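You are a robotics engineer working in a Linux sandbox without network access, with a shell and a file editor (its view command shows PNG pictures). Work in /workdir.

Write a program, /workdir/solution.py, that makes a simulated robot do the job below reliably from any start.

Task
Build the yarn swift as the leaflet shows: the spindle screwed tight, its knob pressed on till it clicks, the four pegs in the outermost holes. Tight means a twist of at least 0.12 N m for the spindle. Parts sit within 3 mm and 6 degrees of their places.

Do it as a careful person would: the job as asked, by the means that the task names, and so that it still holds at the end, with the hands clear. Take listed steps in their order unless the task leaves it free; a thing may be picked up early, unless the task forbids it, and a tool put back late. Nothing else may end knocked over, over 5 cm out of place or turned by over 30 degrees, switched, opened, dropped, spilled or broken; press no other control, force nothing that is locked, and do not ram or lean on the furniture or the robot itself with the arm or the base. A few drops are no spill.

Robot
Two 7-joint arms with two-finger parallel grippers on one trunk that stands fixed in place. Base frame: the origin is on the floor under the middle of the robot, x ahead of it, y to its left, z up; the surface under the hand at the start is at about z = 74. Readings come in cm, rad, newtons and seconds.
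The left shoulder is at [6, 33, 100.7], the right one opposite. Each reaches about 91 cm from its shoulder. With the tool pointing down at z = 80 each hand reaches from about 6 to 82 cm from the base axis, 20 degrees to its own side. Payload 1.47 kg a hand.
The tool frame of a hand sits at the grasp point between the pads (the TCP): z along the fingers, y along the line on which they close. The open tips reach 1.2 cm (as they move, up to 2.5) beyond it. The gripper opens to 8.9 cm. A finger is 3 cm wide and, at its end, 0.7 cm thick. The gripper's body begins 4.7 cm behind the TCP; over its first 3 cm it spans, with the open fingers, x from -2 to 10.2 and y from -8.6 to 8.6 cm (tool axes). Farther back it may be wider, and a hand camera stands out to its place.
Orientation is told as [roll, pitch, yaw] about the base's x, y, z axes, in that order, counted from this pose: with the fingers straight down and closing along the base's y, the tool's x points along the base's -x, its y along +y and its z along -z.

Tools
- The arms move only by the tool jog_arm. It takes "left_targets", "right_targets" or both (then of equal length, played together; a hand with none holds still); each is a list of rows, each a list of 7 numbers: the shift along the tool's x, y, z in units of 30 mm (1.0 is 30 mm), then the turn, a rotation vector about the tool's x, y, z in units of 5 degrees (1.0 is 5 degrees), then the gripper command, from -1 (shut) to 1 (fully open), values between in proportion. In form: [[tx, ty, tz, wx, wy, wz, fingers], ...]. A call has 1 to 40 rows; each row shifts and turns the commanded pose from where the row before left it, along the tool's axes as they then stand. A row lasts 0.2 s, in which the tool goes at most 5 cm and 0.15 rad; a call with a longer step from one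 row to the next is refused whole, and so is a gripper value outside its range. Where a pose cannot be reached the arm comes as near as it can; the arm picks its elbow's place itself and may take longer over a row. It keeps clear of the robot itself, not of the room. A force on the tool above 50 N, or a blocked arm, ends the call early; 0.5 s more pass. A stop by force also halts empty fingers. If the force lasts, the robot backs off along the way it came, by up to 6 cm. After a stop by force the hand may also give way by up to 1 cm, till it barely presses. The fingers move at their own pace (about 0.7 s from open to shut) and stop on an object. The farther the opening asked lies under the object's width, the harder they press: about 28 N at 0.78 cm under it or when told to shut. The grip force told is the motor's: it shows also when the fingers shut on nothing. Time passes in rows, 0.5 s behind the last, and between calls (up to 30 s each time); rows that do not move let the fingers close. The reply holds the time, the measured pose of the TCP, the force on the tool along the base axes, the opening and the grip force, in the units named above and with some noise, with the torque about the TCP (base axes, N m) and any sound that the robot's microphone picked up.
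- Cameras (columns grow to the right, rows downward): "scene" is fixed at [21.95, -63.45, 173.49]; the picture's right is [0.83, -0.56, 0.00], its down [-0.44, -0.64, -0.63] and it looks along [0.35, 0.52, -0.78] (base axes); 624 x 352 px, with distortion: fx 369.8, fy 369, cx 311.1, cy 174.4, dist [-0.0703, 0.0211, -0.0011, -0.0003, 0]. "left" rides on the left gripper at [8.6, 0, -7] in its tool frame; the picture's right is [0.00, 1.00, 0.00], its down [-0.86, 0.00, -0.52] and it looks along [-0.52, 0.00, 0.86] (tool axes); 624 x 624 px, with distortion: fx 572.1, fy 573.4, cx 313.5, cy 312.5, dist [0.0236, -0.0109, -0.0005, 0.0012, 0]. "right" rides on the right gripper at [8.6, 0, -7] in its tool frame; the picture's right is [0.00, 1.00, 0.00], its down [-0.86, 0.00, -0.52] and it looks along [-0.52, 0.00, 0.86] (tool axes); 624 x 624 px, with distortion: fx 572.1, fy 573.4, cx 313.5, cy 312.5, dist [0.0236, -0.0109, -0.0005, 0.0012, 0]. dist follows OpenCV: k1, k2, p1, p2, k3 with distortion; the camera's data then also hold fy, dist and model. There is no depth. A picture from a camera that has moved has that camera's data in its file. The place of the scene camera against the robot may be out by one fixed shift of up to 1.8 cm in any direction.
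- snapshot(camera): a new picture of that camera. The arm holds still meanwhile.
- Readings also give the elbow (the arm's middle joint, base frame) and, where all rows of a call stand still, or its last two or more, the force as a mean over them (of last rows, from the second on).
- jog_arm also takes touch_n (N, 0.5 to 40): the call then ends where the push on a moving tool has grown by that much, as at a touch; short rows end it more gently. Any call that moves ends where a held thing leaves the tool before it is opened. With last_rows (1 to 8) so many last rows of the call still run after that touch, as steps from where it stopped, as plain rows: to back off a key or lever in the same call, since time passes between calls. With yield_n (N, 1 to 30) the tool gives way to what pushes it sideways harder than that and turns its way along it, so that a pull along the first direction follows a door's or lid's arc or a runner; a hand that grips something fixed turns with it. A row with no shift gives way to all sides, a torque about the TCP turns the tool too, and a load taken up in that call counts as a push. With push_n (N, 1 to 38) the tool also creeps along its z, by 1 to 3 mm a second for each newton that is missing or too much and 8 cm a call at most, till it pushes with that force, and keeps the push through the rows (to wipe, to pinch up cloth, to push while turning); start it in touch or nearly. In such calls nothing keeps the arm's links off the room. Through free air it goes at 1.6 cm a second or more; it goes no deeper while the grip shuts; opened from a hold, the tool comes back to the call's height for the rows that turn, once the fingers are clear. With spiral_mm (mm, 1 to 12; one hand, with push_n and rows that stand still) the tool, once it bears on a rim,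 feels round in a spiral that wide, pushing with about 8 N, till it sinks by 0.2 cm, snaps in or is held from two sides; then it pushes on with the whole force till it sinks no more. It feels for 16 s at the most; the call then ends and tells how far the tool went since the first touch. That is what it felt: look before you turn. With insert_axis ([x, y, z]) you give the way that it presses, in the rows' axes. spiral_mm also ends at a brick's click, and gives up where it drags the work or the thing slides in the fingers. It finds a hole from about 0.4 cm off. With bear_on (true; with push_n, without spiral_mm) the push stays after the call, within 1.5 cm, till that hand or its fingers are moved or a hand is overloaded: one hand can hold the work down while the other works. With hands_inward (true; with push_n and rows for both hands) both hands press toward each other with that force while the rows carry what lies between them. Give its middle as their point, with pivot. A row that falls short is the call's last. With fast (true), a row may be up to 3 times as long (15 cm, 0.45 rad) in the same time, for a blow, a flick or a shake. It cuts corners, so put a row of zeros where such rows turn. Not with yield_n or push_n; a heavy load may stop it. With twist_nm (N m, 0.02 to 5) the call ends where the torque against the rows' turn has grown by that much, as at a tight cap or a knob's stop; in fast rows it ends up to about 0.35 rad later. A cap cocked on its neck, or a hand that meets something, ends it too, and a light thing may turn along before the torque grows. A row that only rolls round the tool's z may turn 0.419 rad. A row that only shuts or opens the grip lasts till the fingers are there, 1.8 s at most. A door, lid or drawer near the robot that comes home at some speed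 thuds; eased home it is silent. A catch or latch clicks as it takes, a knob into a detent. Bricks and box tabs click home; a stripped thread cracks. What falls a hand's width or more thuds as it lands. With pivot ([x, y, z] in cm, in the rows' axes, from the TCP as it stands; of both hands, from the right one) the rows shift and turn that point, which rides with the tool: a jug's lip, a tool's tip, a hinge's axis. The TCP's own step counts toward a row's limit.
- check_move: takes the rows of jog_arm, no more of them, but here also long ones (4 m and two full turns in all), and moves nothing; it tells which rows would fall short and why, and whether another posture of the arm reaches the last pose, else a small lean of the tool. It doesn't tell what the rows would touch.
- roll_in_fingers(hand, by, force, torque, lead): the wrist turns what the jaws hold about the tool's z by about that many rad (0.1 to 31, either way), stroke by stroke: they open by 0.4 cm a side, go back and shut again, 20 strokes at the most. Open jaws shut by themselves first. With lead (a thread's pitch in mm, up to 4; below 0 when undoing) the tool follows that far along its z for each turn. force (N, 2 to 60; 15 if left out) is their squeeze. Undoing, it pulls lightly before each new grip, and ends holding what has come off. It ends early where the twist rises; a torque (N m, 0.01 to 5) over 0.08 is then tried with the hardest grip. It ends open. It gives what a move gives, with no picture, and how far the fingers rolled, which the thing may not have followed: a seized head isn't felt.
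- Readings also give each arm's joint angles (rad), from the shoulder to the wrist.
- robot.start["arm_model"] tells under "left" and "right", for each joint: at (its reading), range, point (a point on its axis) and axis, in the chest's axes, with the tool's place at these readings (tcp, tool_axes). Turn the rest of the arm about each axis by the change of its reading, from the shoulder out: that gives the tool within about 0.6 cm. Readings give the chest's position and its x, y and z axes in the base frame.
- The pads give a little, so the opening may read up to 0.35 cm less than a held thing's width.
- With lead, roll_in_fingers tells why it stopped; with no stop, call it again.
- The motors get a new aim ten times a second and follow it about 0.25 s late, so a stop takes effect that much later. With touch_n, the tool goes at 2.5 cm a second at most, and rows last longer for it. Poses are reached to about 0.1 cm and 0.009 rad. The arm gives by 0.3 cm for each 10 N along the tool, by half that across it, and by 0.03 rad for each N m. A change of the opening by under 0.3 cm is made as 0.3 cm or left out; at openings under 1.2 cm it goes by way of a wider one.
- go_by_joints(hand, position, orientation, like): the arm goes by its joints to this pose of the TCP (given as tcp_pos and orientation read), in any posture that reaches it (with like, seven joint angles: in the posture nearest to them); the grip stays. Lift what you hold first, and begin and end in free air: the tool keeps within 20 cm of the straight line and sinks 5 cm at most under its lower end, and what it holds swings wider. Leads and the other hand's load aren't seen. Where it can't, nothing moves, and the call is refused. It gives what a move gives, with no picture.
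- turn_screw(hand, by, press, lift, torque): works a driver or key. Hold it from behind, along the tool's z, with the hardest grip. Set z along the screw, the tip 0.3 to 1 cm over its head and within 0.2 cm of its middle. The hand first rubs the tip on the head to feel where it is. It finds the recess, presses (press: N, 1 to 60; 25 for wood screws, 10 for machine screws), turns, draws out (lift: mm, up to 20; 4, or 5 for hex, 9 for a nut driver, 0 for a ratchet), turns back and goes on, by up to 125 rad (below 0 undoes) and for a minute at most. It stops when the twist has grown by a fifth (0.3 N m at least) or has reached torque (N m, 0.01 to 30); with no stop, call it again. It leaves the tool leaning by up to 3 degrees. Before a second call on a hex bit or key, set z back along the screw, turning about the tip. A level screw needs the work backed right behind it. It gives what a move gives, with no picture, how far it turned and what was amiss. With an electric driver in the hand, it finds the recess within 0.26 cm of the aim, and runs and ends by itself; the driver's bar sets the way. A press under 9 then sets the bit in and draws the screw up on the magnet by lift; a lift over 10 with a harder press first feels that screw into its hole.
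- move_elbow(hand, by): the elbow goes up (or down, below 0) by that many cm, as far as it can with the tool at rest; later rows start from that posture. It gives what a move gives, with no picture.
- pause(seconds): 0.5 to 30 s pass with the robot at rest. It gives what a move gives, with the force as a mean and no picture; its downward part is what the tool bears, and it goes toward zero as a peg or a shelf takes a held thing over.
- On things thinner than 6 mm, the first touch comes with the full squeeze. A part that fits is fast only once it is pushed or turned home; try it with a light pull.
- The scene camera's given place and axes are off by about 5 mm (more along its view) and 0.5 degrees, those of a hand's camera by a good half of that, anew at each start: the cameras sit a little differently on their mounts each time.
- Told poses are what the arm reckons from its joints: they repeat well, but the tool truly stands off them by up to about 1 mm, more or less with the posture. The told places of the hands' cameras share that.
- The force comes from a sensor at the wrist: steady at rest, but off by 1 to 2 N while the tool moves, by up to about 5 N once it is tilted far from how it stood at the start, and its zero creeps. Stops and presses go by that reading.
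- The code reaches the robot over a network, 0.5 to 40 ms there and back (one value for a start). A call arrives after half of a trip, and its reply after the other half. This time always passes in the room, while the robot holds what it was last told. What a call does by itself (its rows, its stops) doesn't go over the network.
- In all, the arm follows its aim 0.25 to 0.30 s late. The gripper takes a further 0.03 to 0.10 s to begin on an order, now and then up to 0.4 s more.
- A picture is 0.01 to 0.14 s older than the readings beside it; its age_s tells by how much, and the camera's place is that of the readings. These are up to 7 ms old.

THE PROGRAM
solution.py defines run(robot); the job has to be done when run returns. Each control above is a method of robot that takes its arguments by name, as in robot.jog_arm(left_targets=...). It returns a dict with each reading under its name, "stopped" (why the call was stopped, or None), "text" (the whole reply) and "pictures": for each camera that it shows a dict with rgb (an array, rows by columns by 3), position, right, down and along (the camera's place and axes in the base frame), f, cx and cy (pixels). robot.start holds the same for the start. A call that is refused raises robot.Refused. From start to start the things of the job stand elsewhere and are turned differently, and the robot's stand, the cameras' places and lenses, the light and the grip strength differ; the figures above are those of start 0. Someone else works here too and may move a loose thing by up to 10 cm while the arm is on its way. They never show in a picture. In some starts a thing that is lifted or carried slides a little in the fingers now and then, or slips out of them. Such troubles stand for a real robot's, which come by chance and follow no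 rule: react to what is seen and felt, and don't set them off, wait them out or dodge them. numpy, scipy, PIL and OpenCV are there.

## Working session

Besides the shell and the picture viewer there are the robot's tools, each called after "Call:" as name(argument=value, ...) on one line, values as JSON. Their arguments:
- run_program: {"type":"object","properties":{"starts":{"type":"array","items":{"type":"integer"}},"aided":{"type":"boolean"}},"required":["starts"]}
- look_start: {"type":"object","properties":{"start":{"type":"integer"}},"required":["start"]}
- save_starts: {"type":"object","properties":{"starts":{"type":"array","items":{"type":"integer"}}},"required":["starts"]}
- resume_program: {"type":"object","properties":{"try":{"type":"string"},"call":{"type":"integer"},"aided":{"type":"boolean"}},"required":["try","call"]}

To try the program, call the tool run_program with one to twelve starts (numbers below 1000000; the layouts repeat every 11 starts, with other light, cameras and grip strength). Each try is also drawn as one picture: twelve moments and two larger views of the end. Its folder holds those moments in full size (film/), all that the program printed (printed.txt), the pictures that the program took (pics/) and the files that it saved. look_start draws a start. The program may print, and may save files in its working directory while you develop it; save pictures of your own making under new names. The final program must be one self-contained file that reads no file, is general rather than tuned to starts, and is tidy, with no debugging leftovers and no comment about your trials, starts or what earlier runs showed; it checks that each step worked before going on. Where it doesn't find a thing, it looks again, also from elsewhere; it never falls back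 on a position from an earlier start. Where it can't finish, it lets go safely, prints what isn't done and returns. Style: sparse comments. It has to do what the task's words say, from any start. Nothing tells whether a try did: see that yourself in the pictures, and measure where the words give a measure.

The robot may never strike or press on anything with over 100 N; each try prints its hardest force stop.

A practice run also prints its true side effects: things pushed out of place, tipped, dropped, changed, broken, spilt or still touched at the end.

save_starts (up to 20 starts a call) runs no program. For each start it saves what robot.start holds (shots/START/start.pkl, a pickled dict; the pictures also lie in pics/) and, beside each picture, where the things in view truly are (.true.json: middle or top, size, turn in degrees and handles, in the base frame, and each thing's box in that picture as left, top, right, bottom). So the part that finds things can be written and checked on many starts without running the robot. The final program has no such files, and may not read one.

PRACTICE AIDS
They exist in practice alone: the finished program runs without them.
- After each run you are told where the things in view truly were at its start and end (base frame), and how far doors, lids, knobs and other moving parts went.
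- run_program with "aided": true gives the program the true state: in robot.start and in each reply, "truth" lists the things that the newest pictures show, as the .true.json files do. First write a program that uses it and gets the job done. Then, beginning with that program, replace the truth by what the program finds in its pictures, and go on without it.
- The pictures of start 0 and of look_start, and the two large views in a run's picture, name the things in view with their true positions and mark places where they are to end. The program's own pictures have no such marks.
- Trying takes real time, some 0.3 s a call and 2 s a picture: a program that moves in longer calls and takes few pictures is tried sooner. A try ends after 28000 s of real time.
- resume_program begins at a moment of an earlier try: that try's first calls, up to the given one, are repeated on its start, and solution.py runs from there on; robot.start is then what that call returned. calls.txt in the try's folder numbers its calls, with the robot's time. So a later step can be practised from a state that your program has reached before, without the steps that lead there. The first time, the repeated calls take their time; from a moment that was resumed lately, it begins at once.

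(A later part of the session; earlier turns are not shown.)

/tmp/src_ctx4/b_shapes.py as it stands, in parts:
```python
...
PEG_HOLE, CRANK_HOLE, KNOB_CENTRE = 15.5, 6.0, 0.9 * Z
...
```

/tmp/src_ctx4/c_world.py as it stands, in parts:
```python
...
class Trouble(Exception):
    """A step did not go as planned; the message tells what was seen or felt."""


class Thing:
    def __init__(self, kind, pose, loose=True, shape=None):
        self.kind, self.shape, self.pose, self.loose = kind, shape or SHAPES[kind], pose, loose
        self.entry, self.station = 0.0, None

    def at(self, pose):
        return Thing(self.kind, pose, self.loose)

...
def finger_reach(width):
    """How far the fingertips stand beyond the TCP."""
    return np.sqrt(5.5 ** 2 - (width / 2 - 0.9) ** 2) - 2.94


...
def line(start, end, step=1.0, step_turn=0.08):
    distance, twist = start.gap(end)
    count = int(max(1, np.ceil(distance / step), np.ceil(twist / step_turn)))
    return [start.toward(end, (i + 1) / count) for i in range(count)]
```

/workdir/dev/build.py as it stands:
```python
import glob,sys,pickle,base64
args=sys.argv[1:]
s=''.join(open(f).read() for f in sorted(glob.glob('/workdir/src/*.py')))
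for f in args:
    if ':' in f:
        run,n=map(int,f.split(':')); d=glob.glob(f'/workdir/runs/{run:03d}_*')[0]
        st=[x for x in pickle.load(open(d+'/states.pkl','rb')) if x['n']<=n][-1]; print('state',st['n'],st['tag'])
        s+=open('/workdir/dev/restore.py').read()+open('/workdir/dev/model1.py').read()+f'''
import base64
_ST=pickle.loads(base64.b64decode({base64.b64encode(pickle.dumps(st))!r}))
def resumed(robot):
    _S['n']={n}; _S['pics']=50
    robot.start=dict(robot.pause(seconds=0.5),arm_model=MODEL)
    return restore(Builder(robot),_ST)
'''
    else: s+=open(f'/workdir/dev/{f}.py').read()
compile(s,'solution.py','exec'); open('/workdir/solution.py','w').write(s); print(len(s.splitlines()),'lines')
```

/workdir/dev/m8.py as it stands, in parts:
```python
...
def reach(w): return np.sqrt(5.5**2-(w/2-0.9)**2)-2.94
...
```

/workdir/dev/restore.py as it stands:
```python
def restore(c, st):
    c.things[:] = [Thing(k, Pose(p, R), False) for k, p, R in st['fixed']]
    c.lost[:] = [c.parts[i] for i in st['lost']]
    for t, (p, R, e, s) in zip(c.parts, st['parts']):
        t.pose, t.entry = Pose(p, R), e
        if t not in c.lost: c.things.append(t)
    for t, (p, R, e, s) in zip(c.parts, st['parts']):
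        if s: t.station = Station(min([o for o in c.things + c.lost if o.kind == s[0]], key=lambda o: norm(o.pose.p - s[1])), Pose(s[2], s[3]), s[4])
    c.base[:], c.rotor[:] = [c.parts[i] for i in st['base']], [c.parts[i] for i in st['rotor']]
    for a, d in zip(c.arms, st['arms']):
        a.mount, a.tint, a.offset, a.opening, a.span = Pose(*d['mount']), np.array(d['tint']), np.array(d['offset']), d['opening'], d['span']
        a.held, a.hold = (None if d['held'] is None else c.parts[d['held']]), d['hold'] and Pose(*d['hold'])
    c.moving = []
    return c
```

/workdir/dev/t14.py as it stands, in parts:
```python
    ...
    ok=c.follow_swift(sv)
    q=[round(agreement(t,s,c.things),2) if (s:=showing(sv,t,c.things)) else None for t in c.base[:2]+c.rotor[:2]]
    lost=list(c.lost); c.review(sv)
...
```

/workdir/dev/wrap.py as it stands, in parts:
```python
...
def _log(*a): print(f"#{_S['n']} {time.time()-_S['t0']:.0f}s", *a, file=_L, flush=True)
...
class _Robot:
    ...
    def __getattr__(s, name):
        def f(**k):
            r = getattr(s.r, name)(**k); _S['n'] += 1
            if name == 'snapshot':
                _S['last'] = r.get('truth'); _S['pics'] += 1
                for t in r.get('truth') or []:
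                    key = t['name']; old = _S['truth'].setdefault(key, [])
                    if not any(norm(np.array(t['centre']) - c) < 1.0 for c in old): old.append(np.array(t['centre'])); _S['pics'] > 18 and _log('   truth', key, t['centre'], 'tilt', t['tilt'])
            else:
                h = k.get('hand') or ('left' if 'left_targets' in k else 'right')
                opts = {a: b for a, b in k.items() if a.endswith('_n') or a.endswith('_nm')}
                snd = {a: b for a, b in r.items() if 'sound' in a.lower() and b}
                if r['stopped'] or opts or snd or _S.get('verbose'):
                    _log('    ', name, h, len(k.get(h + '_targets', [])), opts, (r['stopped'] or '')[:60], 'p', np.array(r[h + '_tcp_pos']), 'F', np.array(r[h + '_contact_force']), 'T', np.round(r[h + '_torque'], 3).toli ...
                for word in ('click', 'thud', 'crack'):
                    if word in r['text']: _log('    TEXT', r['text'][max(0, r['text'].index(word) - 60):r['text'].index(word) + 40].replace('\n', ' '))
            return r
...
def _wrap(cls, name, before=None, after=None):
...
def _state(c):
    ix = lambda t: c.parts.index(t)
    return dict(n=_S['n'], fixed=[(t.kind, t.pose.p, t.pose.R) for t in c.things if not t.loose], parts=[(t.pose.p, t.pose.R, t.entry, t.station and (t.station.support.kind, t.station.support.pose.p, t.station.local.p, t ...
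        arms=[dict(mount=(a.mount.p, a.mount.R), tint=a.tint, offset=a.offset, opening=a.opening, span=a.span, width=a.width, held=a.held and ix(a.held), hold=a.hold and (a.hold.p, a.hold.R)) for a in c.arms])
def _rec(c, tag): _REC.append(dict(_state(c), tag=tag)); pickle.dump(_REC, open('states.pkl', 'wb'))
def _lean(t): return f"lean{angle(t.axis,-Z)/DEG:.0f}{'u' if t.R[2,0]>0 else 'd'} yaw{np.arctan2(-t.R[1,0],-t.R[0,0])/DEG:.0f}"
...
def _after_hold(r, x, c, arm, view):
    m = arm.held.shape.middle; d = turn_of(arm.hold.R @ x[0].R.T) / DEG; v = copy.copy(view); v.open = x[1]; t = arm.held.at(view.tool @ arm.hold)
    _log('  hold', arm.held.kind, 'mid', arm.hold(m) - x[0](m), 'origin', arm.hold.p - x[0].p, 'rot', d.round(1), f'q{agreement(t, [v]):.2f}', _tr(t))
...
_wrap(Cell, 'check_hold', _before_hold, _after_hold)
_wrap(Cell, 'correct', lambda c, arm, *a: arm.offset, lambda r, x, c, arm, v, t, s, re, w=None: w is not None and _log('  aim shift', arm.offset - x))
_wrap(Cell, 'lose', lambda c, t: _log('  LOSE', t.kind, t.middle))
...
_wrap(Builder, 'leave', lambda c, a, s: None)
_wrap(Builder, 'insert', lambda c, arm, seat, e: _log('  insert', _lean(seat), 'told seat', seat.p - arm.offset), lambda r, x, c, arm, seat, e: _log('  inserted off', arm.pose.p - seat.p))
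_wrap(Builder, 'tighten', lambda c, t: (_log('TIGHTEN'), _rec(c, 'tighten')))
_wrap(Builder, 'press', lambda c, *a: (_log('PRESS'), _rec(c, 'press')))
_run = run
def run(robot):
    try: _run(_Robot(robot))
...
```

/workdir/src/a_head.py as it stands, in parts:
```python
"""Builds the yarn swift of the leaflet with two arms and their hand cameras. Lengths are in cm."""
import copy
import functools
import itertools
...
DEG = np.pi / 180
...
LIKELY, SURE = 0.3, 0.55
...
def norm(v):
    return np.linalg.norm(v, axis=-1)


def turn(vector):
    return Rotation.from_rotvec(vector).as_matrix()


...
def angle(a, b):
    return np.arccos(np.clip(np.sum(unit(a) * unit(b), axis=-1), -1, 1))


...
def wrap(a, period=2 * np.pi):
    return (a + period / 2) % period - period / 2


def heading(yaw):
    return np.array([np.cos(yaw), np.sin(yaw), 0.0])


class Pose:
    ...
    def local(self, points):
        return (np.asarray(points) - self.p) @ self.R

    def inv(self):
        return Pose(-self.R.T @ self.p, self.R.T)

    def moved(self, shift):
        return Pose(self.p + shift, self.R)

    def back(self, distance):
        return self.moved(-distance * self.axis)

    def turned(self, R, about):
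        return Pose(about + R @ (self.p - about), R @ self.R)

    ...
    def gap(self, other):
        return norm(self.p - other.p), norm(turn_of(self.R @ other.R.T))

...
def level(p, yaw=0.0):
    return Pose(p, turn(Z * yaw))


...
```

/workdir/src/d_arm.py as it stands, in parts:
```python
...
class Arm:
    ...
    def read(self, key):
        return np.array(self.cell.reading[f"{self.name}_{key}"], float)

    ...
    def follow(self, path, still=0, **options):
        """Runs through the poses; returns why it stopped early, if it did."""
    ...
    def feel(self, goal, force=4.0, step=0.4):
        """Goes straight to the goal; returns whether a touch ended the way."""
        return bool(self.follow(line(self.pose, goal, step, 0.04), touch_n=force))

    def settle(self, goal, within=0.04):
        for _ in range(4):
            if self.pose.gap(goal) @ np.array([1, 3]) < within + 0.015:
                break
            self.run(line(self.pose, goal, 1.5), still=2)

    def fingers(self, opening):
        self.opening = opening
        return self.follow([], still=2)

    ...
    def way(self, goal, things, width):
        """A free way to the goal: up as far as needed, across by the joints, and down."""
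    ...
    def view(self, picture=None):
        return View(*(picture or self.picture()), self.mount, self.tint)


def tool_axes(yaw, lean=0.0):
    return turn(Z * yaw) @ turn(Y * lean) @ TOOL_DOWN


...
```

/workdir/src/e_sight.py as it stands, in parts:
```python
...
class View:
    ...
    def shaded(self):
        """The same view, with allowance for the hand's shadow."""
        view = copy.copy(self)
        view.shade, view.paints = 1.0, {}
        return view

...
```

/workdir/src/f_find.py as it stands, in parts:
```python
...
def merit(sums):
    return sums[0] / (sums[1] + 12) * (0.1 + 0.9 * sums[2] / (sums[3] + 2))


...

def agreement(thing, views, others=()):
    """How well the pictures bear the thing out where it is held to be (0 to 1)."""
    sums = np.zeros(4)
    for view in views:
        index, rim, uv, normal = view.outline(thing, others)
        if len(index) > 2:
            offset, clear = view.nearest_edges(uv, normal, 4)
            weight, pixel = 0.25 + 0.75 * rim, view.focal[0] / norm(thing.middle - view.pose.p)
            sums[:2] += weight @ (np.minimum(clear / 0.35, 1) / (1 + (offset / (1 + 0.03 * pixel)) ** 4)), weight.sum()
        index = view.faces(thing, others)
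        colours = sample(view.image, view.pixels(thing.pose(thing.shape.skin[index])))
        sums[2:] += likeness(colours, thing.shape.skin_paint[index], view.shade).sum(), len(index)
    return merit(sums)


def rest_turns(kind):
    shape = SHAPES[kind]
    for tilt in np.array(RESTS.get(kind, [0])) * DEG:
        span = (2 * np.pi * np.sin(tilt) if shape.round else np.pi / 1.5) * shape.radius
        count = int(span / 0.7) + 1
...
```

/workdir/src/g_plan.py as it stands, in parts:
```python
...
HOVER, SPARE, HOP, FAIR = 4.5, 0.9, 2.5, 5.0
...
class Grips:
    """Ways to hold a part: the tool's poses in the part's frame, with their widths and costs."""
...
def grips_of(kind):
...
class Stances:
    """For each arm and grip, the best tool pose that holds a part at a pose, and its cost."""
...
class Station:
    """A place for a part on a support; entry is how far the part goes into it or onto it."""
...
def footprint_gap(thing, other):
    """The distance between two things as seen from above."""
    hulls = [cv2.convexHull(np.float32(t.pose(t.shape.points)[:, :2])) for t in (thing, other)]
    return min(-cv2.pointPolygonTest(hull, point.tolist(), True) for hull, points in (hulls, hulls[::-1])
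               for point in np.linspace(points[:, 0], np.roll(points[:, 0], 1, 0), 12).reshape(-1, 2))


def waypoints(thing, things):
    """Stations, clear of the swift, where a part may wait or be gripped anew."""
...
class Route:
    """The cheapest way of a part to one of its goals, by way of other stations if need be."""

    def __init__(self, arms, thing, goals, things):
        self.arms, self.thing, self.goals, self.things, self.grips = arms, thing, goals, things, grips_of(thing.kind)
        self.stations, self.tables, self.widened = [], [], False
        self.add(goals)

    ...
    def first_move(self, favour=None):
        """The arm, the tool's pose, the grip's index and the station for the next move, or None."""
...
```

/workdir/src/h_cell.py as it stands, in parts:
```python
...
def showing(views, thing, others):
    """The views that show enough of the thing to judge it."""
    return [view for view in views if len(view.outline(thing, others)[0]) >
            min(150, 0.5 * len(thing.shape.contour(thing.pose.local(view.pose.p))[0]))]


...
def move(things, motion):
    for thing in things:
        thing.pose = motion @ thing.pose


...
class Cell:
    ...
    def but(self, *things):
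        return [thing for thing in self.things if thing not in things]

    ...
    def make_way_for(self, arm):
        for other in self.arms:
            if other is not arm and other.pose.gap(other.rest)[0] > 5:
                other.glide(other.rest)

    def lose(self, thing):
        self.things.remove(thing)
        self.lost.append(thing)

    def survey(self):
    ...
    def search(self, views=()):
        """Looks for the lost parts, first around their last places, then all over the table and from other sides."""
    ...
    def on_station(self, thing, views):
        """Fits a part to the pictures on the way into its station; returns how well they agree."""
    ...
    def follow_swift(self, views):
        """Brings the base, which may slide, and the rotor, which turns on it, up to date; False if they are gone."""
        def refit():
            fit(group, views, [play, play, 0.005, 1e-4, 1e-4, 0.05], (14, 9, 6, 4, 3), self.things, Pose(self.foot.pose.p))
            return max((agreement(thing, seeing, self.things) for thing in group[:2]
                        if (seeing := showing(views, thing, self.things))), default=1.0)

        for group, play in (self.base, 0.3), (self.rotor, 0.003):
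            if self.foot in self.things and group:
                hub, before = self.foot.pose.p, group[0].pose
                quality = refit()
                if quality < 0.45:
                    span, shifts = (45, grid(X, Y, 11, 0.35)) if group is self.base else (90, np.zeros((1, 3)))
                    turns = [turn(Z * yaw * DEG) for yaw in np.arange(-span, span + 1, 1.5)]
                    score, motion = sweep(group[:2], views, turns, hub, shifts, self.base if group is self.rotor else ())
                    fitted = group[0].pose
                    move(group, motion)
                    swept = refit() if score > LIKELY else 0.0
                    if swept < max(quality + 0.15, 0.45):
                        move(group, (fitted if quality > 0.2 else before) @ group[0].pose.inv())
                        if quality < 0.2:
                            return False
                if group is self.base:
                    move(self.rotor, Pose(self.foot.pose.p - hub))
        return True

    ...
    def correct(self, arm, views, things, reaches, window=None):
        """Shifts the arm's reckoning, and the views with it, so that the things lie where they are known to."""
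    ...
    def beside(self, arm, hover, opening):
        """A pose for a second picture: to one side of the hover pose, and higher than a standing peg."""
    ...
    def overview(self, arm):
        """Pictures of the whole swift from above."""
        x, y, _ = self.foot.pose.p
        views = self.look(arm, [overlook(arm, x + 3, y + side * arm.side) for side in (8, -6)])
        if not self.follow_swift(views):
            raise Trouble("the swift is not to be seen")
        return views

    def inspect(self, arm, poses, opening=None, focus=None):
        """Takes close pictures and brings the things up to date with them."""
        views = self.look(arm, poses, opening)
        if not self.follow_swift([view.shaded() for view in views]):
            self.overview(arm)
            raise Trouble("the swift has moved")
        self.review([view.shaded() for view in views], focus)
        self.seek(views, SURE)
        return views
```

```bash
cd /workdir && python3 - <<'E'
def sub(f,a,b):
    s=open(f).read(); assert s.count(a)==1,(f,a,s.count(a)); open(f,'w').write(s.replace(a,b))
f='src/f_find.py'
sub(f,'''def agreement(thing, views, others=()):
    """How well the pictures bear the thing out where it is held to be (0 to 1)."""
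    sums = np.zeros(4)''','''def close_evidence(thing, views, others=()):
    sums = np.zeros(4)''')
sub(f,'''view.shade).sum(), len(index)
    return merit(sums)
''','''view.shade).sum(), len(index)
    return sums


def agreement(thing, views, others=()):
    """How well the pictures bear the thing out where it is held to be (0 to 1)."""
    return merit(close_evidence(thing, views, others))
''')
f='src/h_cell.py'
sub(f,'''            return max((agreement(thing, seeing, self.things) for thing in group[:2]
                        if (seeing := showing(views, thing, self.things))), default=1.0)
''','''            sums = sum(close_evidence(thing, views, self.things) for thing in group[:2])
            return merit(sums) if sums[1] > 70 and sums[3] > 15 else 1.0
''')
sub('dev/t14.py',"q=[round(agreement(t,s,c.things),2) if (s:=showing(sv,t,c.things)) else None for t in c.base[:2]+c.rotor[:2]]",
 "q=[f'{merit(s):.2f}({s[1]:.0f},{s[3]:.0f})' for g in (c.base,c.rotor) if g for s in [sum(close_evidence(t,sv,c.things) for t in g[:2])]]")
E
cat > src/i_job.py <<'E'


# ---------------------------------------------------------------- handling

PROBES = [np.zeros(3)] + [radius * heading(i * np.pi / 3 + 3.5 * radius) for radius in (0.17, 0.32) for i in (0, 3, 1, 4, 2, 5)]
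STOUT = ("washer", "blue arm", "white arm", "hub disc")


def liking(marks):
    """A cost for tool poses close to marked ones: (arm, pose, cost) each."""
    def favour(arm, p, R):
        return sum(cost * ((norm(p - pose.p) < 0.8) & (np.sum(R * pose.R, (1, 2)) > 2.975))
                   for other, pose, cost in marks if other is arm)
    return favour


def close(a, b):
    return a.gap(b) @ np.array([1, 8]) < 2.2


def sits(thing, station):
    off = thing.pose.p - station.pose.p
    if not station.entry:
        return thing.station is station
    return norm(off[:2]) < 0.3 and off[2] < 0.28 and angle(thing.pose.axis, station.pose.axis) < 6 * DEG


class Handler(Cell):
    """Picks parts up, sets them down, and clears up after what goes wrong."""

    def __init__(self, robot):
        super().__init__(robot)
        self.moving, self.patience = [], 20

    def insist(self, step):
        """Repeats a step until it tells that it is done."""
        for _ in range(14):
            try:
                self.recover()
                if step():
                    return
            except Trouble as trouble:
                self.patience -= 1
                if self.patience < 0:
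                    raise
                print(f"Trying again: {trouble}.")
        raise Trouble("a step failed time and again")

    def recover(self):
        """Empties the hands and finds what is lost."""
        for arm in self.arms:
            if arm.held:
                stations = waypoints(arm.held, self.things)
                costs = [self.stance(arm, station)[0] + station.cost for station in stations]
                if not np.isfinite(min(costs, default=np.inf)):
                    raise Trouble(f"there is no place to put the {arm.held.kind} down")
                self.leave(arm, stations[np.argmin(costs)])
        self.search()

    def approach(self, arm, tool, width, focus=None):
        hover = tool.back(HOVER)
        self.inspect(arm, [self.beside(arm, hover, width + SPARE), hover], width + SPARE, focus)

    def grip(self, arm, tool, width, kind):
        """Closes in from the hover pose and shuts the fingers."""
        if abs(arm.opening - width - SPARE) > 0.05:
            arm.fingers(width + SPARE)
        arm.settle(tool.back(HOVER), 0.08)
        for _ in range(2):
            if arm.feel(tool, 3.5):
                if norm(arm.pose.p - tool.p) > 0.4:
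                    arm.run(line(arm.pose, tool.back(HOVER)))
                    raise Trouble(f"the fingers met something on their way to the {kind}")
                arm.run([arm.pose.moved(0.1 * Z)])
                break
            if norm(arm.pose.p - tool.p) < 0.08:
                break
        arm.span = width
        arm.fingers(0)
        if abs(arm.read("width") - width) > 0.2 + 0.05 * width:
            self.release(arm)
            raise Trouble(f"the fingers did not close on the {kind} as planned")

    def release(self, arm):
        arm.held = None
        arm.fingers(arm.span + SPARE)
        arm.run(line(arm.pose, arm.pose.back(HOVER), 1.0))

    def take(self, route, failed):
        """Picks the part up; returns the arm and the station to bring it to, or None if it has to be planned anew."""
        thing, looked = route.thing, []
        for _ in range(5):
            choice = route.first_move(liking(failed + looked))
            if choice is None:
                return self.unblock(route)
            arm, tool, grip, station = choice
            width = route.grips.widths[grip]
            if looked and looked[0][0] is arm and close(looked[0][1], tool):
                break
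            self.approach(arm, tool, width, thing)
            if self.lost:
                return None
            looked = [(arm, tool, -1.5)]
        else:
            raise Trouble(f"the {thing.kind} does not keep still")
        failed.append((arm, tool, 1.5))
        self.grip(arm, tool, width, thing.kind)
        arm.held, arm.hold = thing, route.grips.poses[grip].inv().moved(arm.pose.local(tool.p) * [1, 0, 1])
        entry, origin, thing.entry, thing.station = thing.entry, thing.station, 0.0, None
        if arm.feel(arm.pose.moved((entry + 2.5) * Z), 8, 0.5):
            thing.entry, thing.station = entry, origin
            self.release(arm)
            raise Trouble(f"the {thing.kind} does not come free")
        return arm, station

    def stance(self, arm, station, favour=None):
        """The cost and the tool's pose for setting the held part down at the station."""
        grips = Grips([arm.hold.inv()], [arm.span], [0])
        stances = Stances([arm], arm.held, grips, station.pose, station.entry, self.things, favour, ease=0.2)
        return stances.costs[0, 0], stances.tool(0, 0)

    def aim(self, arm, station):
        """Brings the held part over the station; returns the tool's pose that seats it, by close pictures."""
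        thing, looked, above = arm.held, [], (station.entry + 1.0) * Z
        for _ in range(5):
            cost, tool = self.stance(arm, station, liking(looked))
            if not np.isfinite(cost) or self.in_the_way(thing.at(station.pose), 0.1):
                raise Trouble(f"there is no room to set the {thing.kind} down")
            if looked and close(looked[0][1], tool):
                return tool
            try:
                views = self.inspect(arm, [self.beside(arm, tool.moved(above), None), tool.moved(above)])
            except Moved:
                looked = []
                continue
            if station.support.kind != "board" and station.support not in self.base:
                self.correct(arm, views, [station.support], (6, 4, 3), station.mouth)
            looked = [(arm, tool, -3.0)]
        raise Trouble(f"the {thing.kind}'s place does not keep still")

    def leave(self, arm, station):
        """Sets the held part down at the station and looks whether it stays there."""
        thing = arm.held
        for count in 4, 7, 13:
            seat = self.aim(arm, station)
            if self.insert(arm, seat, station.entry, PROBES[:count if station.entry and thing.kind not in STOUT else 1]):
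                thing.station, thing.entry = station, station.entry
                self.release(arm)
                self.inspect(arm, [arm.pose], focus=thing)
                return
        raise Trouble(f"the {thing.kind} does not go in")

    def insert(self, arm, seat, entry, probes):
        """Lowers the held part to its seat; where it bears on a rim, feels for the hole around that place."""
        def left():
            return arm.pose.p[2] - seat.p[2]

        rim = entry
        for probe in probes:
            top, mouth, bottom = (seat.moved(probe + height * Z) for height in (rim + 0.35, max(entry - 0.35, 0), -0.15))
            arm.settle(top)
            arm.follow(line(arm.pose, mouth, 0.13) + line(mouth, bottom, 0.25), touch_n=3)
            if left() > 0.25 and entry and arm.held.kind in STOUT:
                arm.follow([], 3, push_n=4, spiral_mm=3, insert_axis=(-Z @ arm.pose.R).tolist())
            elif 0.25 < left() < entry - 0.2:
                arm.feel(arm.pose.moved(-(left() + 0.1) * Z), 3, 0.15)
            if left() < (max(0.25, 0.3 * entry) if entry else 0.6):
                return True
            rim = max(left(), entry)
            arm.run(line(arm.pose, arm.pose.moved((rim + 0.35 - left()) * Z)))
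        return False

    def in_the_way(self, ghost, margin):
        return [thing for thing in self.free if thing not in self.moving and footprint_gap(ghost, thing) < margin and
                thing.pose(thing.shape.points)[:, 2].max() > ghost.pose(ghost.shape.points)[:, 2].min() - 0.3]

    def bring(self, thing, goals):
        """Moves a part until the pictures show it at one of the goals."""
        routes, failed = [], []

        def step():
            if any(sits(thing, goal) for goal in goals):
                return True
            if len(goals) == 1:
                self.clear(thing, goals[0])
            route = routes.pop() if routes else Route(self.arms, thing, goals, self.things)
            taken = self.take(route, failed)
            if taken:
                self.leave(*taken)
                routes.append(route)
            return False

        self.moving.append(thing)
        try:
            self.insist(step)
        finally:
            self.moving.remove(thing)

    def park(self, thing):
        self.bring(thing, waypoints(thing, self.things))

    def clear(self, part, goal):
        """Parks the parts that are where this one is to go, or that it would put out of reach."""
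        ghost, others = part.at(goal.pose), self.but(part)
        for thing in self.free:
            if thing in self.moving or footprint_gap(ghost, thing) > 6:
                continue
            if part.shape.round:
                hinders = thing in self.in_the_way(ghost, 0.5)
            else:
                grips = grips_of(thing.kind)
                now, then = ((Stances(self.arms, thing, grips, thing.pose, thing.entry, room).costs + grips.costs).min()
                             for room in (others, others + [ghost]))
                hinders = footprint_gap(ghost, thing) < 0.7 or then > now + 2
            if hinders:
                self.park(thing)

    def unblock(self, route):
        """Moves aside a part that keeps the hands from the route's part."""
        thing, ends = route.thing, [route.thing, route.thing.at(route.goals[0].pose)]
        neighbours = sorted((other for other in self.free if other not in self.moving),
                            key=lambda other: min(footprint_gap(end, other) for end in ends))
        for count in range(1, min(len(neighbours), 4) + 1):
            for aside in [neighbours[count - 1:count], neighbours[:count]][:count]:
                if Route(self.arms, thing, route.goals, self.but(*aside)).first_move():
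                    return self.park(aside[-1])
        raise Trouble(f"no way was found to handle the {thing.kind}")


# ---------------------------------------------------------------- the job

class Builder(Handler):
    def __init__(self, robot):
        super().__init__(robot)
        foot, blue, white, cross_foot, *self.pegs, washer, hub_disc, knob, crank_grip, spindle, crank_pin = self.parts
        self.spindle, self.knob, self.facing = spindle, knob, None
        self.places = {
            cross_foot: Station(foot, level([0, 0, 0], np.pi / 2), 2.4),
            spindle: Station(foot, Pose([0, 0, 0.4]), 2.0),
            washer: Station(spindle, Pose([0, 0, 3.3]), 4.4),
            blue: Station(spindle, level([0, 0, 4.1], np.pi / 4), 3.6),
            white: Station(blue, level([0, 0, 0], -np.pi / 2), 3.6),
            hub_disc: Station(spindle, Pose([0, 0, 5.9]), 1.8),
            knob: Station(spindle, Pose([0, 0, 6.7]), 1.0),
            **{peg: Station(bar, Pose([side * PEG_HOLE, 0, 0.3]), 1.5)
               for peg, (bar, side) in zip(self.pegs, [(white, -1), (white, 1), (blue, 1), (blue, -1)])},
            crank_pin: Station(white, Pose([CRANK_HOLE, 0, 0.3]), 1.5),
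            crank_grip: Station(crank_pin, Pose([0, 0, 2.1]), 4.1),
        }

    @property
    def missing(self):
        return [thing for thing in self.places if thing not in self.base + self.rotor]

    def build(self):
        self.survey()
        if np.sin(self.foot.pose.yaw) > 0:
            self.foot.pose = self.foot.pose @ level([0, 0, 0], np.pi)
        self.facing = self.foot.pose.yaw
        self.assemble()

    def assemble(self):
        for _ in range(3):
            while self.missing:
                self.mount(self.missing[0])
            self.insist(self.true_up)
            if not self.missing:
                return
        raise Trouble("parts keep leaving their places")

    def mount(self, thing):
        if thing is self.spindle:
            self.insist(self.tighten)
        elif thing is self.knob:
            self.insist(self.press)
        else:
            thing = self.easiest_peg(thing) if thing in self.pegs else thing
            self.bring(thing, [self.places[thing]])
        thing.station = self.places[thing]
        thing.pose = thing.station.pose
        (self.rotor if thing.kind == "blue arm" or thing.station.support in self.rotor else self.base).append(thing)

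    def easiest_peg(self, first):
        """Gives the first peg's hole to the free peg that is easiest to bring there."""
        def effort(peg):
            direct = Route(self.arms, peg, [self.places[first]], self.things, direct=True)
            direct.first_move()
            return min(direct.cost, FAIR + HOP) + 0.01 * norm(peg.middle - self.places[first].mouth)

        self.insist(lambda: True)
        best = min((peg for peg in self.pegs if peg in self.missing), key=effort)
        self.places[first], self.places[best] = self.places[best], self.places[first]
        return best

    def tighten(self):
        """Runs the spindle down by its collar, stroke by stroke, and proves the twist with a slow last stroke."""
        def collar(yaw):
            return Pose(self.foot.pose.p + 5.35 * Z, tool_axes(outward + np.pi + yaw))

        def stroke(count, step, twist):
            arm.settle(collar(2.1), 0.06)
            arm.fingers(0)
            if abs(arm.read("width") - 3.0) > 0.35:
                arm.fingers(4.6)
                raise Trouble("the fingers did not close on the spindle's collar")
            path = [arm.pose @ level([0, 0, 0], step * max(i, 0)) for i in range(-3, count + 1)]
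            stopped = arm.follow(path, push_n=7, twist_nm=twist)
            arm.fingers(4.6)
            arm.run([collar(yaw) for yaw in np.linspace(wrap(arm.pose.yaw - collar(0).yaw), 2.1, 16)])
            return "torque" in (stopped or "")

        spindle, seat, arm = self.spindle, self.places[self.spindle], self.nearest_arm
        fresh = spindle.station is not seat
        if fresh:
            self.bring(spindle, [Station(self.foot, Pose([0, 0, 1.15]), 1.25)])
        outward = np.arctan2(*(self.foot.pose.p - arm.chain.shoulder)[1::-1])
        hover = collar(2.1).back(HOVER)
        self.inspect(arm, [self.beside(arm, hover, 4.6), hover], 4.6, spindle)
        if self.lost or not close(hover, collar(2.1).back(HOVER)):
            return False
        arm.settle(collar(2.1).back(HOVER), 0.08)
        if arm.feel(collar(2.1)):
            raise Trouble("the fingers met something on their way to the collar")
        spindle.station = seat
        snug = any(stroke(*((14, 0.3) if fresh and i < 5 else (35, 0.12)), 0.09) for i in range(12))
        tight = snug and stroke(36, 0.0175, 0.19)
        arm.run(line(arm.pose, collar(2.1).back(HOVER)))
        self.inspect(arm, [self.beside(arm, hover, 4.6), hover], 4.6, spindle)
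        if not (tight and spindle in self.things and sits(spindle, seat)):
            raise Trouble("the spindle is not yet tight on its seat")
        return True

    def press(self):
        """Sets the knob on the spindle's tip and presses it with the shut fingertips until it clicks."""
        knob, seat = self.knob, self.places[self.knob]
        self.bring(knob, [Station(self.spindle, Pose([0, 0, 7.0]), 0.7)])
        grips = Grips([Pose([0, 0, 2.3 + finger_reach(0)], tool_axes(0))], [0.0], [0])
        stances = Stances(self.arms, knob, grips, seat.pose, 1.0, self.things)
        best, hub = np.argmin(stances.costs[:, 0]), seat.pose.p
        arm, tool = self.arms[best], stances.tool(best, 0)
        self.inspect(arm, [tool.back(3)], 0.0, knob)
        if self.lost:
            return False
        tool = tool.moved(seat.pose.p - hub)
        arm.settle(tool.back(1.2), 0.08)
        if not arm.feel(tool.back(-0.3), 3, 0.25):
            arm.run(line(arm.pose, tool.back(HOVER)))
            raise Trouble("the knob is not under the fingertips")
        for force in 22, 38:
            arm.follow([], 10, push_n=force)
            clicked = "click" in self.reading["text"]
            if clicked:
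                break
        arm.run(line(arm.pose, tool.back(HOVER)))
        if not clicked:
            raise Trouble("the knob did not click")
        return True

    def true_up(self):
        """Looks the swift over: takes back what has left its place, and turns base and rotor as the leaflet shows."""
        views = [view.shaded() for view in self.overview(self.nearest_arm)]
        for thing in self.rotor[2:]:
            before = thing.pose
            if showing(views, thing, self.things) and not (self.on_station(thing, views) > LIKELY and sits(thing, thing.station)):
                self.rotor.remove(thing)
                self.lose(thing)
            thing.pose = before
        if self.missing:
            return True
        blue, cross_foot = self.rotor[0], self.base[1]
        for group, bar, off, most in ((self.base, cross_foot, self.foot.pose.yaw - self.facing, 5 * DEG),
                                      (self.rotor, blue, blue.pose.yaw - self.places[blue].pose.yaw, 3 * DEG)):
            if abs(wrap(off)) > most and self.swivel(group, bar, -wrap(off)):
                return False
        return True

    def swivel(self, group, bar, by):
        """Turns the base or the rotor about the spindle by one of its bars, if that can be gripped."""
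        grips = grips_of(bar.kind)
        stances = Stances(self.arms, bar, grips, bar.pose, 0.0, self.things)
        costs = stances.costs + grips.costs
        best, grip = np.unravel_index(np.argmin(costs), costs.shape)
        if not np.isfinite(costs.min()):
            return False
        arm, hold = self.arms[best], bar.pose.inv() @ stances.tool(best, grip)
        self.approach(arm, bar.pose @ hold, grips.widths[grip])
        self.grip(arm, bar.pose @ hold, grips.widths[grip], bar.kind)
        start, hub, by = arm.pose, self.foot.pose.p, np.clip(by, -0.5, 0.5)
        arm.follow([start.turned(turn(Z * yaw), hub) for yaw in np.linspace(0, by, int(abs(by) / 0.03) + 3)], touch_n=10)
        move(group, Pose().turned(turn(Z * wrap(arm.pose.yaw - start.yaw)), hub))
        self.release(arm)
        return True

    def withdraw(self):
        """Puts down what the hands hold and takes them out of the way."""
        for arm in self.arms:
            with contextlib.suppress(Trouble):
                if arm.held:
                    self.recover()
            with contextlib.suppress(Trouble):
                if arm.held:
                    arm.feel(arm.pose.moved(-25 * Z), 3)
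                    self.release(arm)
        with contextlib.suppress(Trouble):
            self.make_way_for(None)


def run(robot):
    builder = Builder(robot)
    try:
        builder.build()
        print("The yarn swift is built.")
    except Trouble as trouble:
        undone = ", ".join(thing.kind for thing in builder.missing) or "the last look at the swift"
        print(f"Stopped: {trouble}. Not done: {undone}.")
    builder.withdraw()
E
python3 - <<'E'
def sub(f,a,b):
    s=open(f).read(); assert s.count(a)==1,(f,a,s.count(a)); open(f,'w').write(s.replace(a,b))
sub('/workdir/src/a_head.py','import copy\n','import contextlib\nimport copy\n')
sub('/workdir/src/c_world.py','''or felt."""

''','''or felt."""


class Moved(Trouble):
    """The swift was found away from where it had been."""

''')
sub('/workdir/src/h_cell.py','raise Trouble("the swift has moved")','raise Moved("the swift has moved")')
f='/workdir/src/g_plan.py'
sub(f,'def __init__(self, arms, thing, goals, things):','def __init__(self, arms, thing, goals, things, direct=False):')
sub(f,'self.stations, self.tables, self.widened = [], [], False','self.stations, self.tables, self.widened = [], [], direct')
f='/workdir/dev/wrap.py'
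s=open(f).read()
s=s.replace("lambda r, x, c, arm, v, t, s, re, w=None:","lambda r, x, c, arm, v, t, re, w=None:")
s=s.replace("_wrap(Builder, 'insert', lambda c, arm, seat, e: _log('  insert', _lean(seat), 'told seat', seat.p - arm.offset), lambda r, x, c, arm, seat, e: _log('  inserted off', arm.pose.p - seat.p))",
 "_wrap(Builder, 'insert', lambda c, arm, seat, e, p: _log('  insert', _lean(seat), 'told seat', seat.p - arm.offset), lambda r, x, c, arm, seat, e, p: _log('  inserted' if r else '  NOT IN', 'off', arm.pose.p - seat.p))")
s=s.replace("_wrap(Builder, 'tighten', lambda c, t:","_wrap(Builder, 'tighten', lambda c:")
s=s.replace("v = copy.copy(view); v.open","v = view.shaded(); v.open")
s=s.replace("_run = run\n","""_wrap(Builder, 'true_up', lambda c: (_log('TRUE UP'), _rec(c, 'true up')), lambda r, x, c: _log('  trued', r, 'foot', c.foot.pose.p, f'{c.foot.pose.yaw/DEG:.1f} facing {c.facing/DEG:.1f} rotor {c.rotor[0].pose.yaw/DEG:.1f}', [t.kind for t in c.missing]))
_wrap(Cell, 'overview', None, lambda r, x, c, a: _rec(c, 'overview'))
_wrap(Builder, 'swivel', lambda c, g, b, by: _log('SWIVEL', b.kind, by / DEG))
_wrap(Builder, 'grip', None)
_wrap(Builder, 'recover', lambda c: time.time() - _S['t0'] > 5000 and 1 / 0)
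_run = run
""")
s=s.replace("base=[ix(t) for t in c.base],","base=[ix(t) for t in c.base], facing=c.facing, places={ix(t): (ix(s.support), s.local.p) for t, s in c.places.items()},")
s=s.replace("if r['stopped'] or opts or snd","if (r['stopped'] or opts or snd) and not (set(opts) == {'touch_n'} and opts['touch_n'] > 3 and not r['stopped'])")
s=s.replace("(r['stopped'] or '')[:60]","(r['stopped'] or '').replace('stopped in ', '').replace('(left hand)', '').replace('(right hand)', '').replace('the force on the tool changed by as much as was asked', 'TOUCH')[:50].split('; the comm')[0]")
open(f,'w').write(s)
f='/workdir/dev/restore.py'
s=open(f).read()
s=s.replace("    c.moving = []\n","""    c.facing = st.get('facing') or -np.pi / 2
    holes = [c.places[p] for p in c.pegs]
    for i, (s, p) in st.get('places', {}).items():
        if c.parts[i] in c.pegs: c.places[c.parts[i]] = next(h for h in holes if h.support is c.parts[s] and norm(h.local.p - p) < .1)
    for t in c.base[1:] + c.rotor: t.station = c.places[t]
""")
open(f,'w').write(s)
E
OMP_NUM_THREADS=1 python3 dev/t14.py 19 | cut -c1-200 | sed 's/hold.*off/../'
```

```text
#44 l2 lean5 off [ 0.02  0.1  -0.01] True raw foot [64.88 12.04] -90.3 0.00(0,0)  0.2s
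#53 l2 lean0 .. [-0.04  0.11  0.  ] True raw foot [65.03 12.09] -90.0 0.69(88,91)  0.2s
#61 l1 lean0 off [-0.12  0.14  0.  ] True raw foot [65.04 12.08] -89.9 0.71(83,107)  0.1s
#65 l2 lean54 off [-0.15  0.01  0.01] True raw foot [65.11 12.02] -90.1 0.73(94,59)  0.4s
#73 l2 lean50 .. [-0.36  0.04 -0.01] True raw foot [65.05 11.98] -90.1 0.56(374,270)  1.6s
#79 l1 lean50 off [-0.33  0.06  0.  ] True raw foot [65.04 12.06] -90.0 0.44(228,80)  3.7s
#83 l2 lean0 off [-0.29  0.09 -0.01] True raw foot [65.15 12.14] -89.8 0.81(451,484)  0.5s
#147 l1 lean0 off [ 0.01  0.09 -0.  ] True raw foot [65.22 12.11] -90.0 0.82(304,347)  0.2s
#151 l2 lean0 off [-0.29  0.1  -0.01] True raw foot [65.25 12.12] -90.0 0.84(482,493)  0.5s
#168 l1 lean0 off [-0.1  0.1 -0. ] True raw foot [65.29 12.02] -101.2 0.82(235,299)  0.2s
#172 l2 lean13 off [-0.06  0.05 -0.  ] True raw foot [65.21 12.17] -101.2 0.79(274,281)  0.3s
#181 l2 lean0 .. [-0.11  0.12 -0.  ] True raw foot [65.19 12.11] -101.2 0.84(404,492)  1.4s
#190 l1 lean1 off [-0.12  0.08  0.01] True raw foot [65.14 12.08] -101.2 0.80(233,289)  0.2s
#195 r2 lean15 off [-0.    0.09 -0.01] True raw foot [64.94 12.11] -101.4 0.86(370,355)  0.4s
#203 r2 lean15 .. [-0.07  0.01  0.02] True raw foot [65.   12.18] -101.6 0.56(41,20)  0.4s
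#212 r1 lean16 off [-0.09 -0.    0.  ] True raw foot [65.01 12.2 ] -101.7 0.00(0,0)  0.2s
#217 l2 lean0 off [-0.11  0.06  0.  ] True raw foot [65.22 11.88] -101.5 0.60(67,35)  0.3s
#225 l2 lean0 .. [-0.09 -0.    0.  ] True raw foot [65.19 12.18] -101.1 0.78(329,314)  0.3s
#240 l1 lean0 off [-0.13  0.04  0.01] True raw foot [65.1  12.24] -101.1 0.75(248,229)  0.2s
#245 r2 lean6 off [0. 0. 0.] True raw foot [64.97 12.28] -101.1 0.00(0,0) 0.00(0,0)  0.1s
#256 l2 lean0 off [-0.08  0.05  0.  ] True raw foot [65.06 12.24] -101.2 0.01(8,0) 0.00(0,0)  0.5s
#265 l2 lean0 .. [-0.06  0.04 -0.  ] True raw foot [65.24 12.23] -101.2 0.74(226,249) 0.58(235,248)  0.5s
#286 l1 lean0 off [-0.19  0.13 -0.  ] True raw foot [65.28 12.22] -101.3 0.72(182,187) 0.44(101,150)  0.9s
#291 r2 lean30 off [-0.17 -0.03 -0.  ] True raw foot [65.26 12.37] -101.3 0.00(0,0) 0.00(0,0)  0.3s
#303 r2 lean5 .. [-0.01 -0.   -0.  ] True raw foot [64.92 12.25] -100.6 0.23(19,1) 0.70(154,79)  0.3s
#312 r1 lean10 off [-0.07  0.01  0.  ] True raw foot [65.1  12.35] -101.4 0.00(0,0) 0.00(0,0)  0.1s
#317 l2 lean0 off [-0.22 -0.03  0.  ] True raw foot [65.26 12.39] -101.4 0.00(0,0) 0.00(0,0)  0.2s
#327 l2 lean0 .. [-0.14  0.14  0.  ] True raw foot [65.14 12.19] -101.2 0.79(236,323) 0.57(516,413)  1.6s
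#363 l1 lean1 off [-0.09  0.05  0.  ] True raw foot [65.28 12.07] -101.3 0.80(150,227) 0.53(389,273)  0.4s
#368 r2 lean15 off [-0.16  0.04 -0.  ] True raw foot [65.13 12.36] -101.3 0.00(0,0) 0.00(0,0)  0.2s
#377 r2 lean15 .. [ 0.08  0.06 -0.  ] True raw foot [65.07 12.04] -101.4 0.72(340,356) 0.66(550,429)  0.6s
#381 r2 lean59 .. [-0.02  0.13  0.01] True raw foot [65.21 11.97] -101.3 0.76(213,258) 0.69(631,484)  0.7s
#453 r2 lean21 .. [ 0.04 -0.01 -0.  ] True raw foot [65.11 12.31] -101.0 0.68(82,107) 0.49(419,271)  0.7s
#462 r1 lean21 off [-0.01  0.13  0.  ] True raw foot [65.19 12.19] -102.0 0.73(105,120) 0.79(307,201)  0.3s
#467 l2 lean0 off [-0.12  0.05  0.  ] True raw foot [65.3  12.08] -101.3 0.87(219,318) 0.69(524,356)  1.4s
#475 l2 lean0 .. [-0.14  0.13  0.  ] True raw foot [65.31 12.09] -101.3 0.79(221,317) 0.59(516,419)  0.8s
#482 l1 lean0 off [-0.08  0.    0.  ] True raw foot [65.32 12.08] -101.2 0.78(161,237) 0.64(458,340)  0.3s
#492 l1 lean0 off [-0.1   0.17  0.  ] True raw foot [65.3  12.08] -101.2 0.75(133,192) 0.72(500,378)  0.4s
```

```bash
cd /workdir && python3 - <<'E'
def sub(f,a,b):
    s=open(f).read(); assert s.count(a)==1,(f,a,s.count(a)); open(f,'w').write(s.replace(a,b))
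f='src/i_job.py'
sub(f,'for i in (0, 3, 1, 4, 2, 5)]','for i in (0, 2, 4, 1, 3, 5)]')
sub(f,'if station.support.kind != "board" and station.support not in self.base:','if thing.shape.round and station.support.kind != "board" and station.support not in self.base:')
sub('src/h_cell.py','if quality < 0.45:','if quality < 0.4:')
E
cat dev/t4.py; python3 -m pyflakes --version; python3 dev/build.py wrap
```

```text
exec(open('dev/lib.py').read())
M=pickle.load(open('data/mounts.pkl','rb'))
def views_of(s,log):
    V=[]
    for h in('left','right'):
        L=[l for l in log if l['hand']==h and l['tag']=='survey']
        tint=white_balance([View(l['pic'],l['width'],Pose(*M[s,h]),np.ones(3)) for l in L])
        V+=[View(l['pic'],l['width'],Pose(*M[s,h]),tint) for l in L]
    return V
if __name__=='__main__':
  for s in map(int,sys.argv[1:]):
    log=load(s); T=truth_of(log); t0=time.time(); V=views_of(s,log)
    known=find_board(V); register(V,known); out=f'{s} board {known[0].pose.p} {known[0].pose.yaw/DEG:.1f} leaflet {known[-1].pose.p} {known[-1].pose.yaw/DEG:.1f} {time.time()-t0:.0f}s\n'
    for kind,n in [('foot',1),('blue arm',1),('white arm',1),('cross foot',1),('peg',4),('washer',1),('hub disc',1),('knob',1),('crank grip',1),('spindle',1),('crank pin',1)]:
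        t0=time.time(); F=find(kind,V,known,n); known+=F
        keep=out; out=f'  {kind:10s} {time.time()-t0:4.1f}s '+('MISSING ' if len(F)<n else '')
        for f in F:
            c=[t for t in T if NAMES[t['name']]==kind]
            if not c: continue
            t=min(c,key=lambda t:norm(t['centre']-f.middle)); e=norm(t['centre']-f.middle); tilt=angle(f.pose.axis,Z)/DEG
            out+=f"q{f.quality:.2f} e{e:.2f} t{tilt:.0f}/{t['tilt']} "+('' if f.shape.round else f"y{wrap(f.pose.yaw/DEG-t['yaw'],360 if kind=='white arm' else 180):.1f} ")+('!!! ' if e>.3 or abs(tilt-t['tilt'])>4 else '')
        rest=[q for q,t in find.found if not overlap(t,F) and t not in F]
        out+=f"| other {max(rest,default=0):.2f}\n"
        out=keep+(out if '!!!' in out or 'MISS' in out or max(rest,default=0)>.42 or min(f.quality for f in F)<.6 else '')
    print(out,end='',flush=True)
    pickle.dump([(t.kind,t.pose.p,t.pose.R,t.loose) for t in known],open(f'data/sv/k{s}.pkl','wb'))
2066 lines
python3.13: No module named pyflakes
```

Call:
run_program(starts=[22,23], aided=true)

```text
start 22: the program ran to its end; ended at 959 s after 479 calls; force stops 0; side effects: none; picture: runs/021_start22/film.png
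truly, at the start (base frame, cm): cross foot middle [64.6, 30.6, 76.1], turned 80.0 degrees; glide washer middle [62.8, -19.2, 75.8], turned -37.0 degrees; blue swift arm middle [52.5, 19.5, 75.8], turned -90.0 degrees; white swift arm middle [52.0, -23.1, 75.8], turned 72.0 degrees; hub disc middle [68.7, -31.4, 75.3], turned 74.0 degrees; skein peg middle [78.9, -3.6, 79.7], turned -43.0 degrees; skein peg middle [70.0, -25.3, 79.7], turned 75.0 degrees; skein peg middle [79.0, -29.3, 79.7], turned 5.0 degrees; skein peg middle [68.4, -40.6, 79.7], turned -117.0 degrees; crank pin middle [74.4, 36.6, 78.0], turned 73.0 degrees; crank grip middle [78.8, 40.9, 75.8], turned 77.0 degrees; spindle middle [71.0, 9.8, 76.2], turned -13.0 degrees; spindle knob middle [62.5, -48.7, 75.2], turned 168.0 degrees; swift foot middle [65.0, -3.0, 76.1], turned -90.0 degrees; swift work board middle [65.0, -3.0, 75.4], turned -90.0 degrees
truly, at the end (base frame, cm): cross foot middle [64.6, -3.0, 76.1], turned 179.0 degrees; blue swift arm middle [64.6, -2.9, 80.2], turned -46.0 degrees; white swift arm middle [64.6, -2.9, 80.2], turned -136.0 degrees; hub disc middle [64.6, -2.9, 81.5], turned 74.0 degrees; skein peg middle [78.9, -3.6, 79.7], turned -43.0 degrees; skein peg middle [70.0, -25.3, 79.7], turned 75.0 degrees; skein peg middle [79.0, -29.2, 79.7], turned 5.0 degrees; skein peg middle [68.4, -40.6, 79.7], turned -117.0 degrees; crank pin middle [74.4, 36.6, 78.0], turned 73.0 degrees; crank grip middle [78.8, 40.9, 75.8], turned 77.0 degrees; spindle knob middle [46.9, 0.0, 75.3], turned -153.0 degrees
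Trying again: the cross foot left the fingers.
Trying again: the knob does not keep still.
Trying again: the knob does not keep still.
Trying again: there is no room to set the knob down.
Trying again: there is no place to put the knob down.
Trying again: there is no place to put the knob down.
Trying again: there is no place to put the knob down.
Trying again: there is no place to put the knob down.
Trying again: there is no place to put the knob down.
Trying again: there is no place to put the knob down.
Trying again: there is no place to put the knob down.
Trying again: there is no place to put the knob down.
Trying again: there is no place to put the knob down.
Trying again: a step failed time and again.
Trying again: there is no place to put the knob down.
Trying again: there is no place to put the knob down.
Trying again: there is no place to put the knob down.
Trying again: there is no place to put the knob down.
Trying again: there is no place to put the knob down.
Trying again: there is no place to put the knob down.
Stopped: there is no place to put the knob down. Not done: knob, peg, peg, peg, peg, crank pin, crank grip.
calls 479 real 1695 cpu 133

start 23: the program ran to its end; ended at 223 s after 114 calls; force stops 0; side effects: none; picture: runs/021_start23/film.png
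truly, at the start (base frame, cm): cross foot middle [62.5, 25.0, 76.1], turned -90.0 degrees; glide washer middle [75.1, -9.1, 75.3], turned -67.0 degrees; blue swift arm middle [52.5, 19.5, 75.8], turned -90.0 degrees; white swift arm middle [52.5, -25.5, 75.8], turned -90.0 degrees; hub disc middle [69.8, -34.3, 75.3], turned -147.0 degrees; skein peg middle [70.6, -21.2, 79.7], turned 99.0 degrees; skein peg middle [64.0, -25.3, 76.1], turned -1.0 degrees; skein peg middle [68.0, -26.3, 79.7], turned -89.0 degrees; skein peg middle [68.9, -42.8, 79.7], turned -48.0 degrees; crank pin middle [70.7, 33.8, 78.0], turned -105.0 degrees; crank grip middle [67.2, 28.8, 76.7], turned 107.0 degrees; spindle middle [71.4, 6.6, 76.1], turned -176.0 degrees; spindle knob middle [81.1, -36.8, 76.1], turned -1.0 degrees; swift foot middle [65.0, -3.0, 76.1], turned -90.0 degrees; swift work board middle [65.0, -3.0, 75.4], turned -90.0 degrees
truly, at the end (base frame, cm): cross foot middle [65.0, -2.9, 76.1], turned -180.0 degrees; glide washer middle [75.1, -9.1, 75.3], turned -67.0 degrees; blue swift arm middle [52.5, 19.5, 75.8], turned -90.0 degrees; white swift arm middle [52.5, -25.5, 75.8], turned -90.0 degrees; hub disc middle [69.8, -34.3, 75.3], turned -147.0 degrees; skein peg middle [70.6, -21.2, 79.7], turned 99.0 degrees; skein peg middle [64.0, -25.3, 76.1], turned -1.0 degrees; skein peg middle [68.0, -26.3, 79.7], turned -89.0 degrees; skein peg middle [68.9, -42.8, 79.7], turned -48.0 degrees; crank pin middle [70.7, 33.8, 78.0], turned -105.0 degrees; crank grip middle [67.2, 28.8, 76.7], turned 107.0 degrees; spindle middle [41.9, -2.5, 75.3], turned 162.0 degrees; spindle knob middle [81.1, -36.8, 76.1], turned -1.0 degrees; swift foot middle [65.0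, -2.9, 76.1], turned -90.0 degrees; swift work board middle [65.0, -3.0, 75.4], turned -90.0 degrees
Trying again: the right arm fell short of its way.
Trying again: the right arm fell short of its way.
Trying again: the right arm fell short of its way.
Trying again: the right arm fell short of its way.
Trying again: the right arm fell short of its way.
Trying again: the right arm fell short of its way.
Trying again: the right arm fell short of its way.
Trying again: the right arm fell short of its way.
Trying again: the right arm fell short of its way.
Trying again: the right arm fell short of its way.
Trying again: the right arm fell short of its way.
Trying again: the right arm fell short of its way.
Trying again: the right arm fell short of its way.
Trying again: a step failed time and again.
Trying again: the right arm fell short of its way.
Trying again: the right arm fell short of its way.
Trying again: the right arm fell short of its way.
Trying again: the right arm fell short of its way.
Trying again: the right arm fell short of its way.
Trying again: the right arm fell short of its way.
Stopped: the right arm fell short of its way. Not done: spindle, washer, blue arm, white arm, hub disc, knob, peg, peg, peg, peg, crank pin, crank grip.
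calls 114 real 332 cpu 71
```

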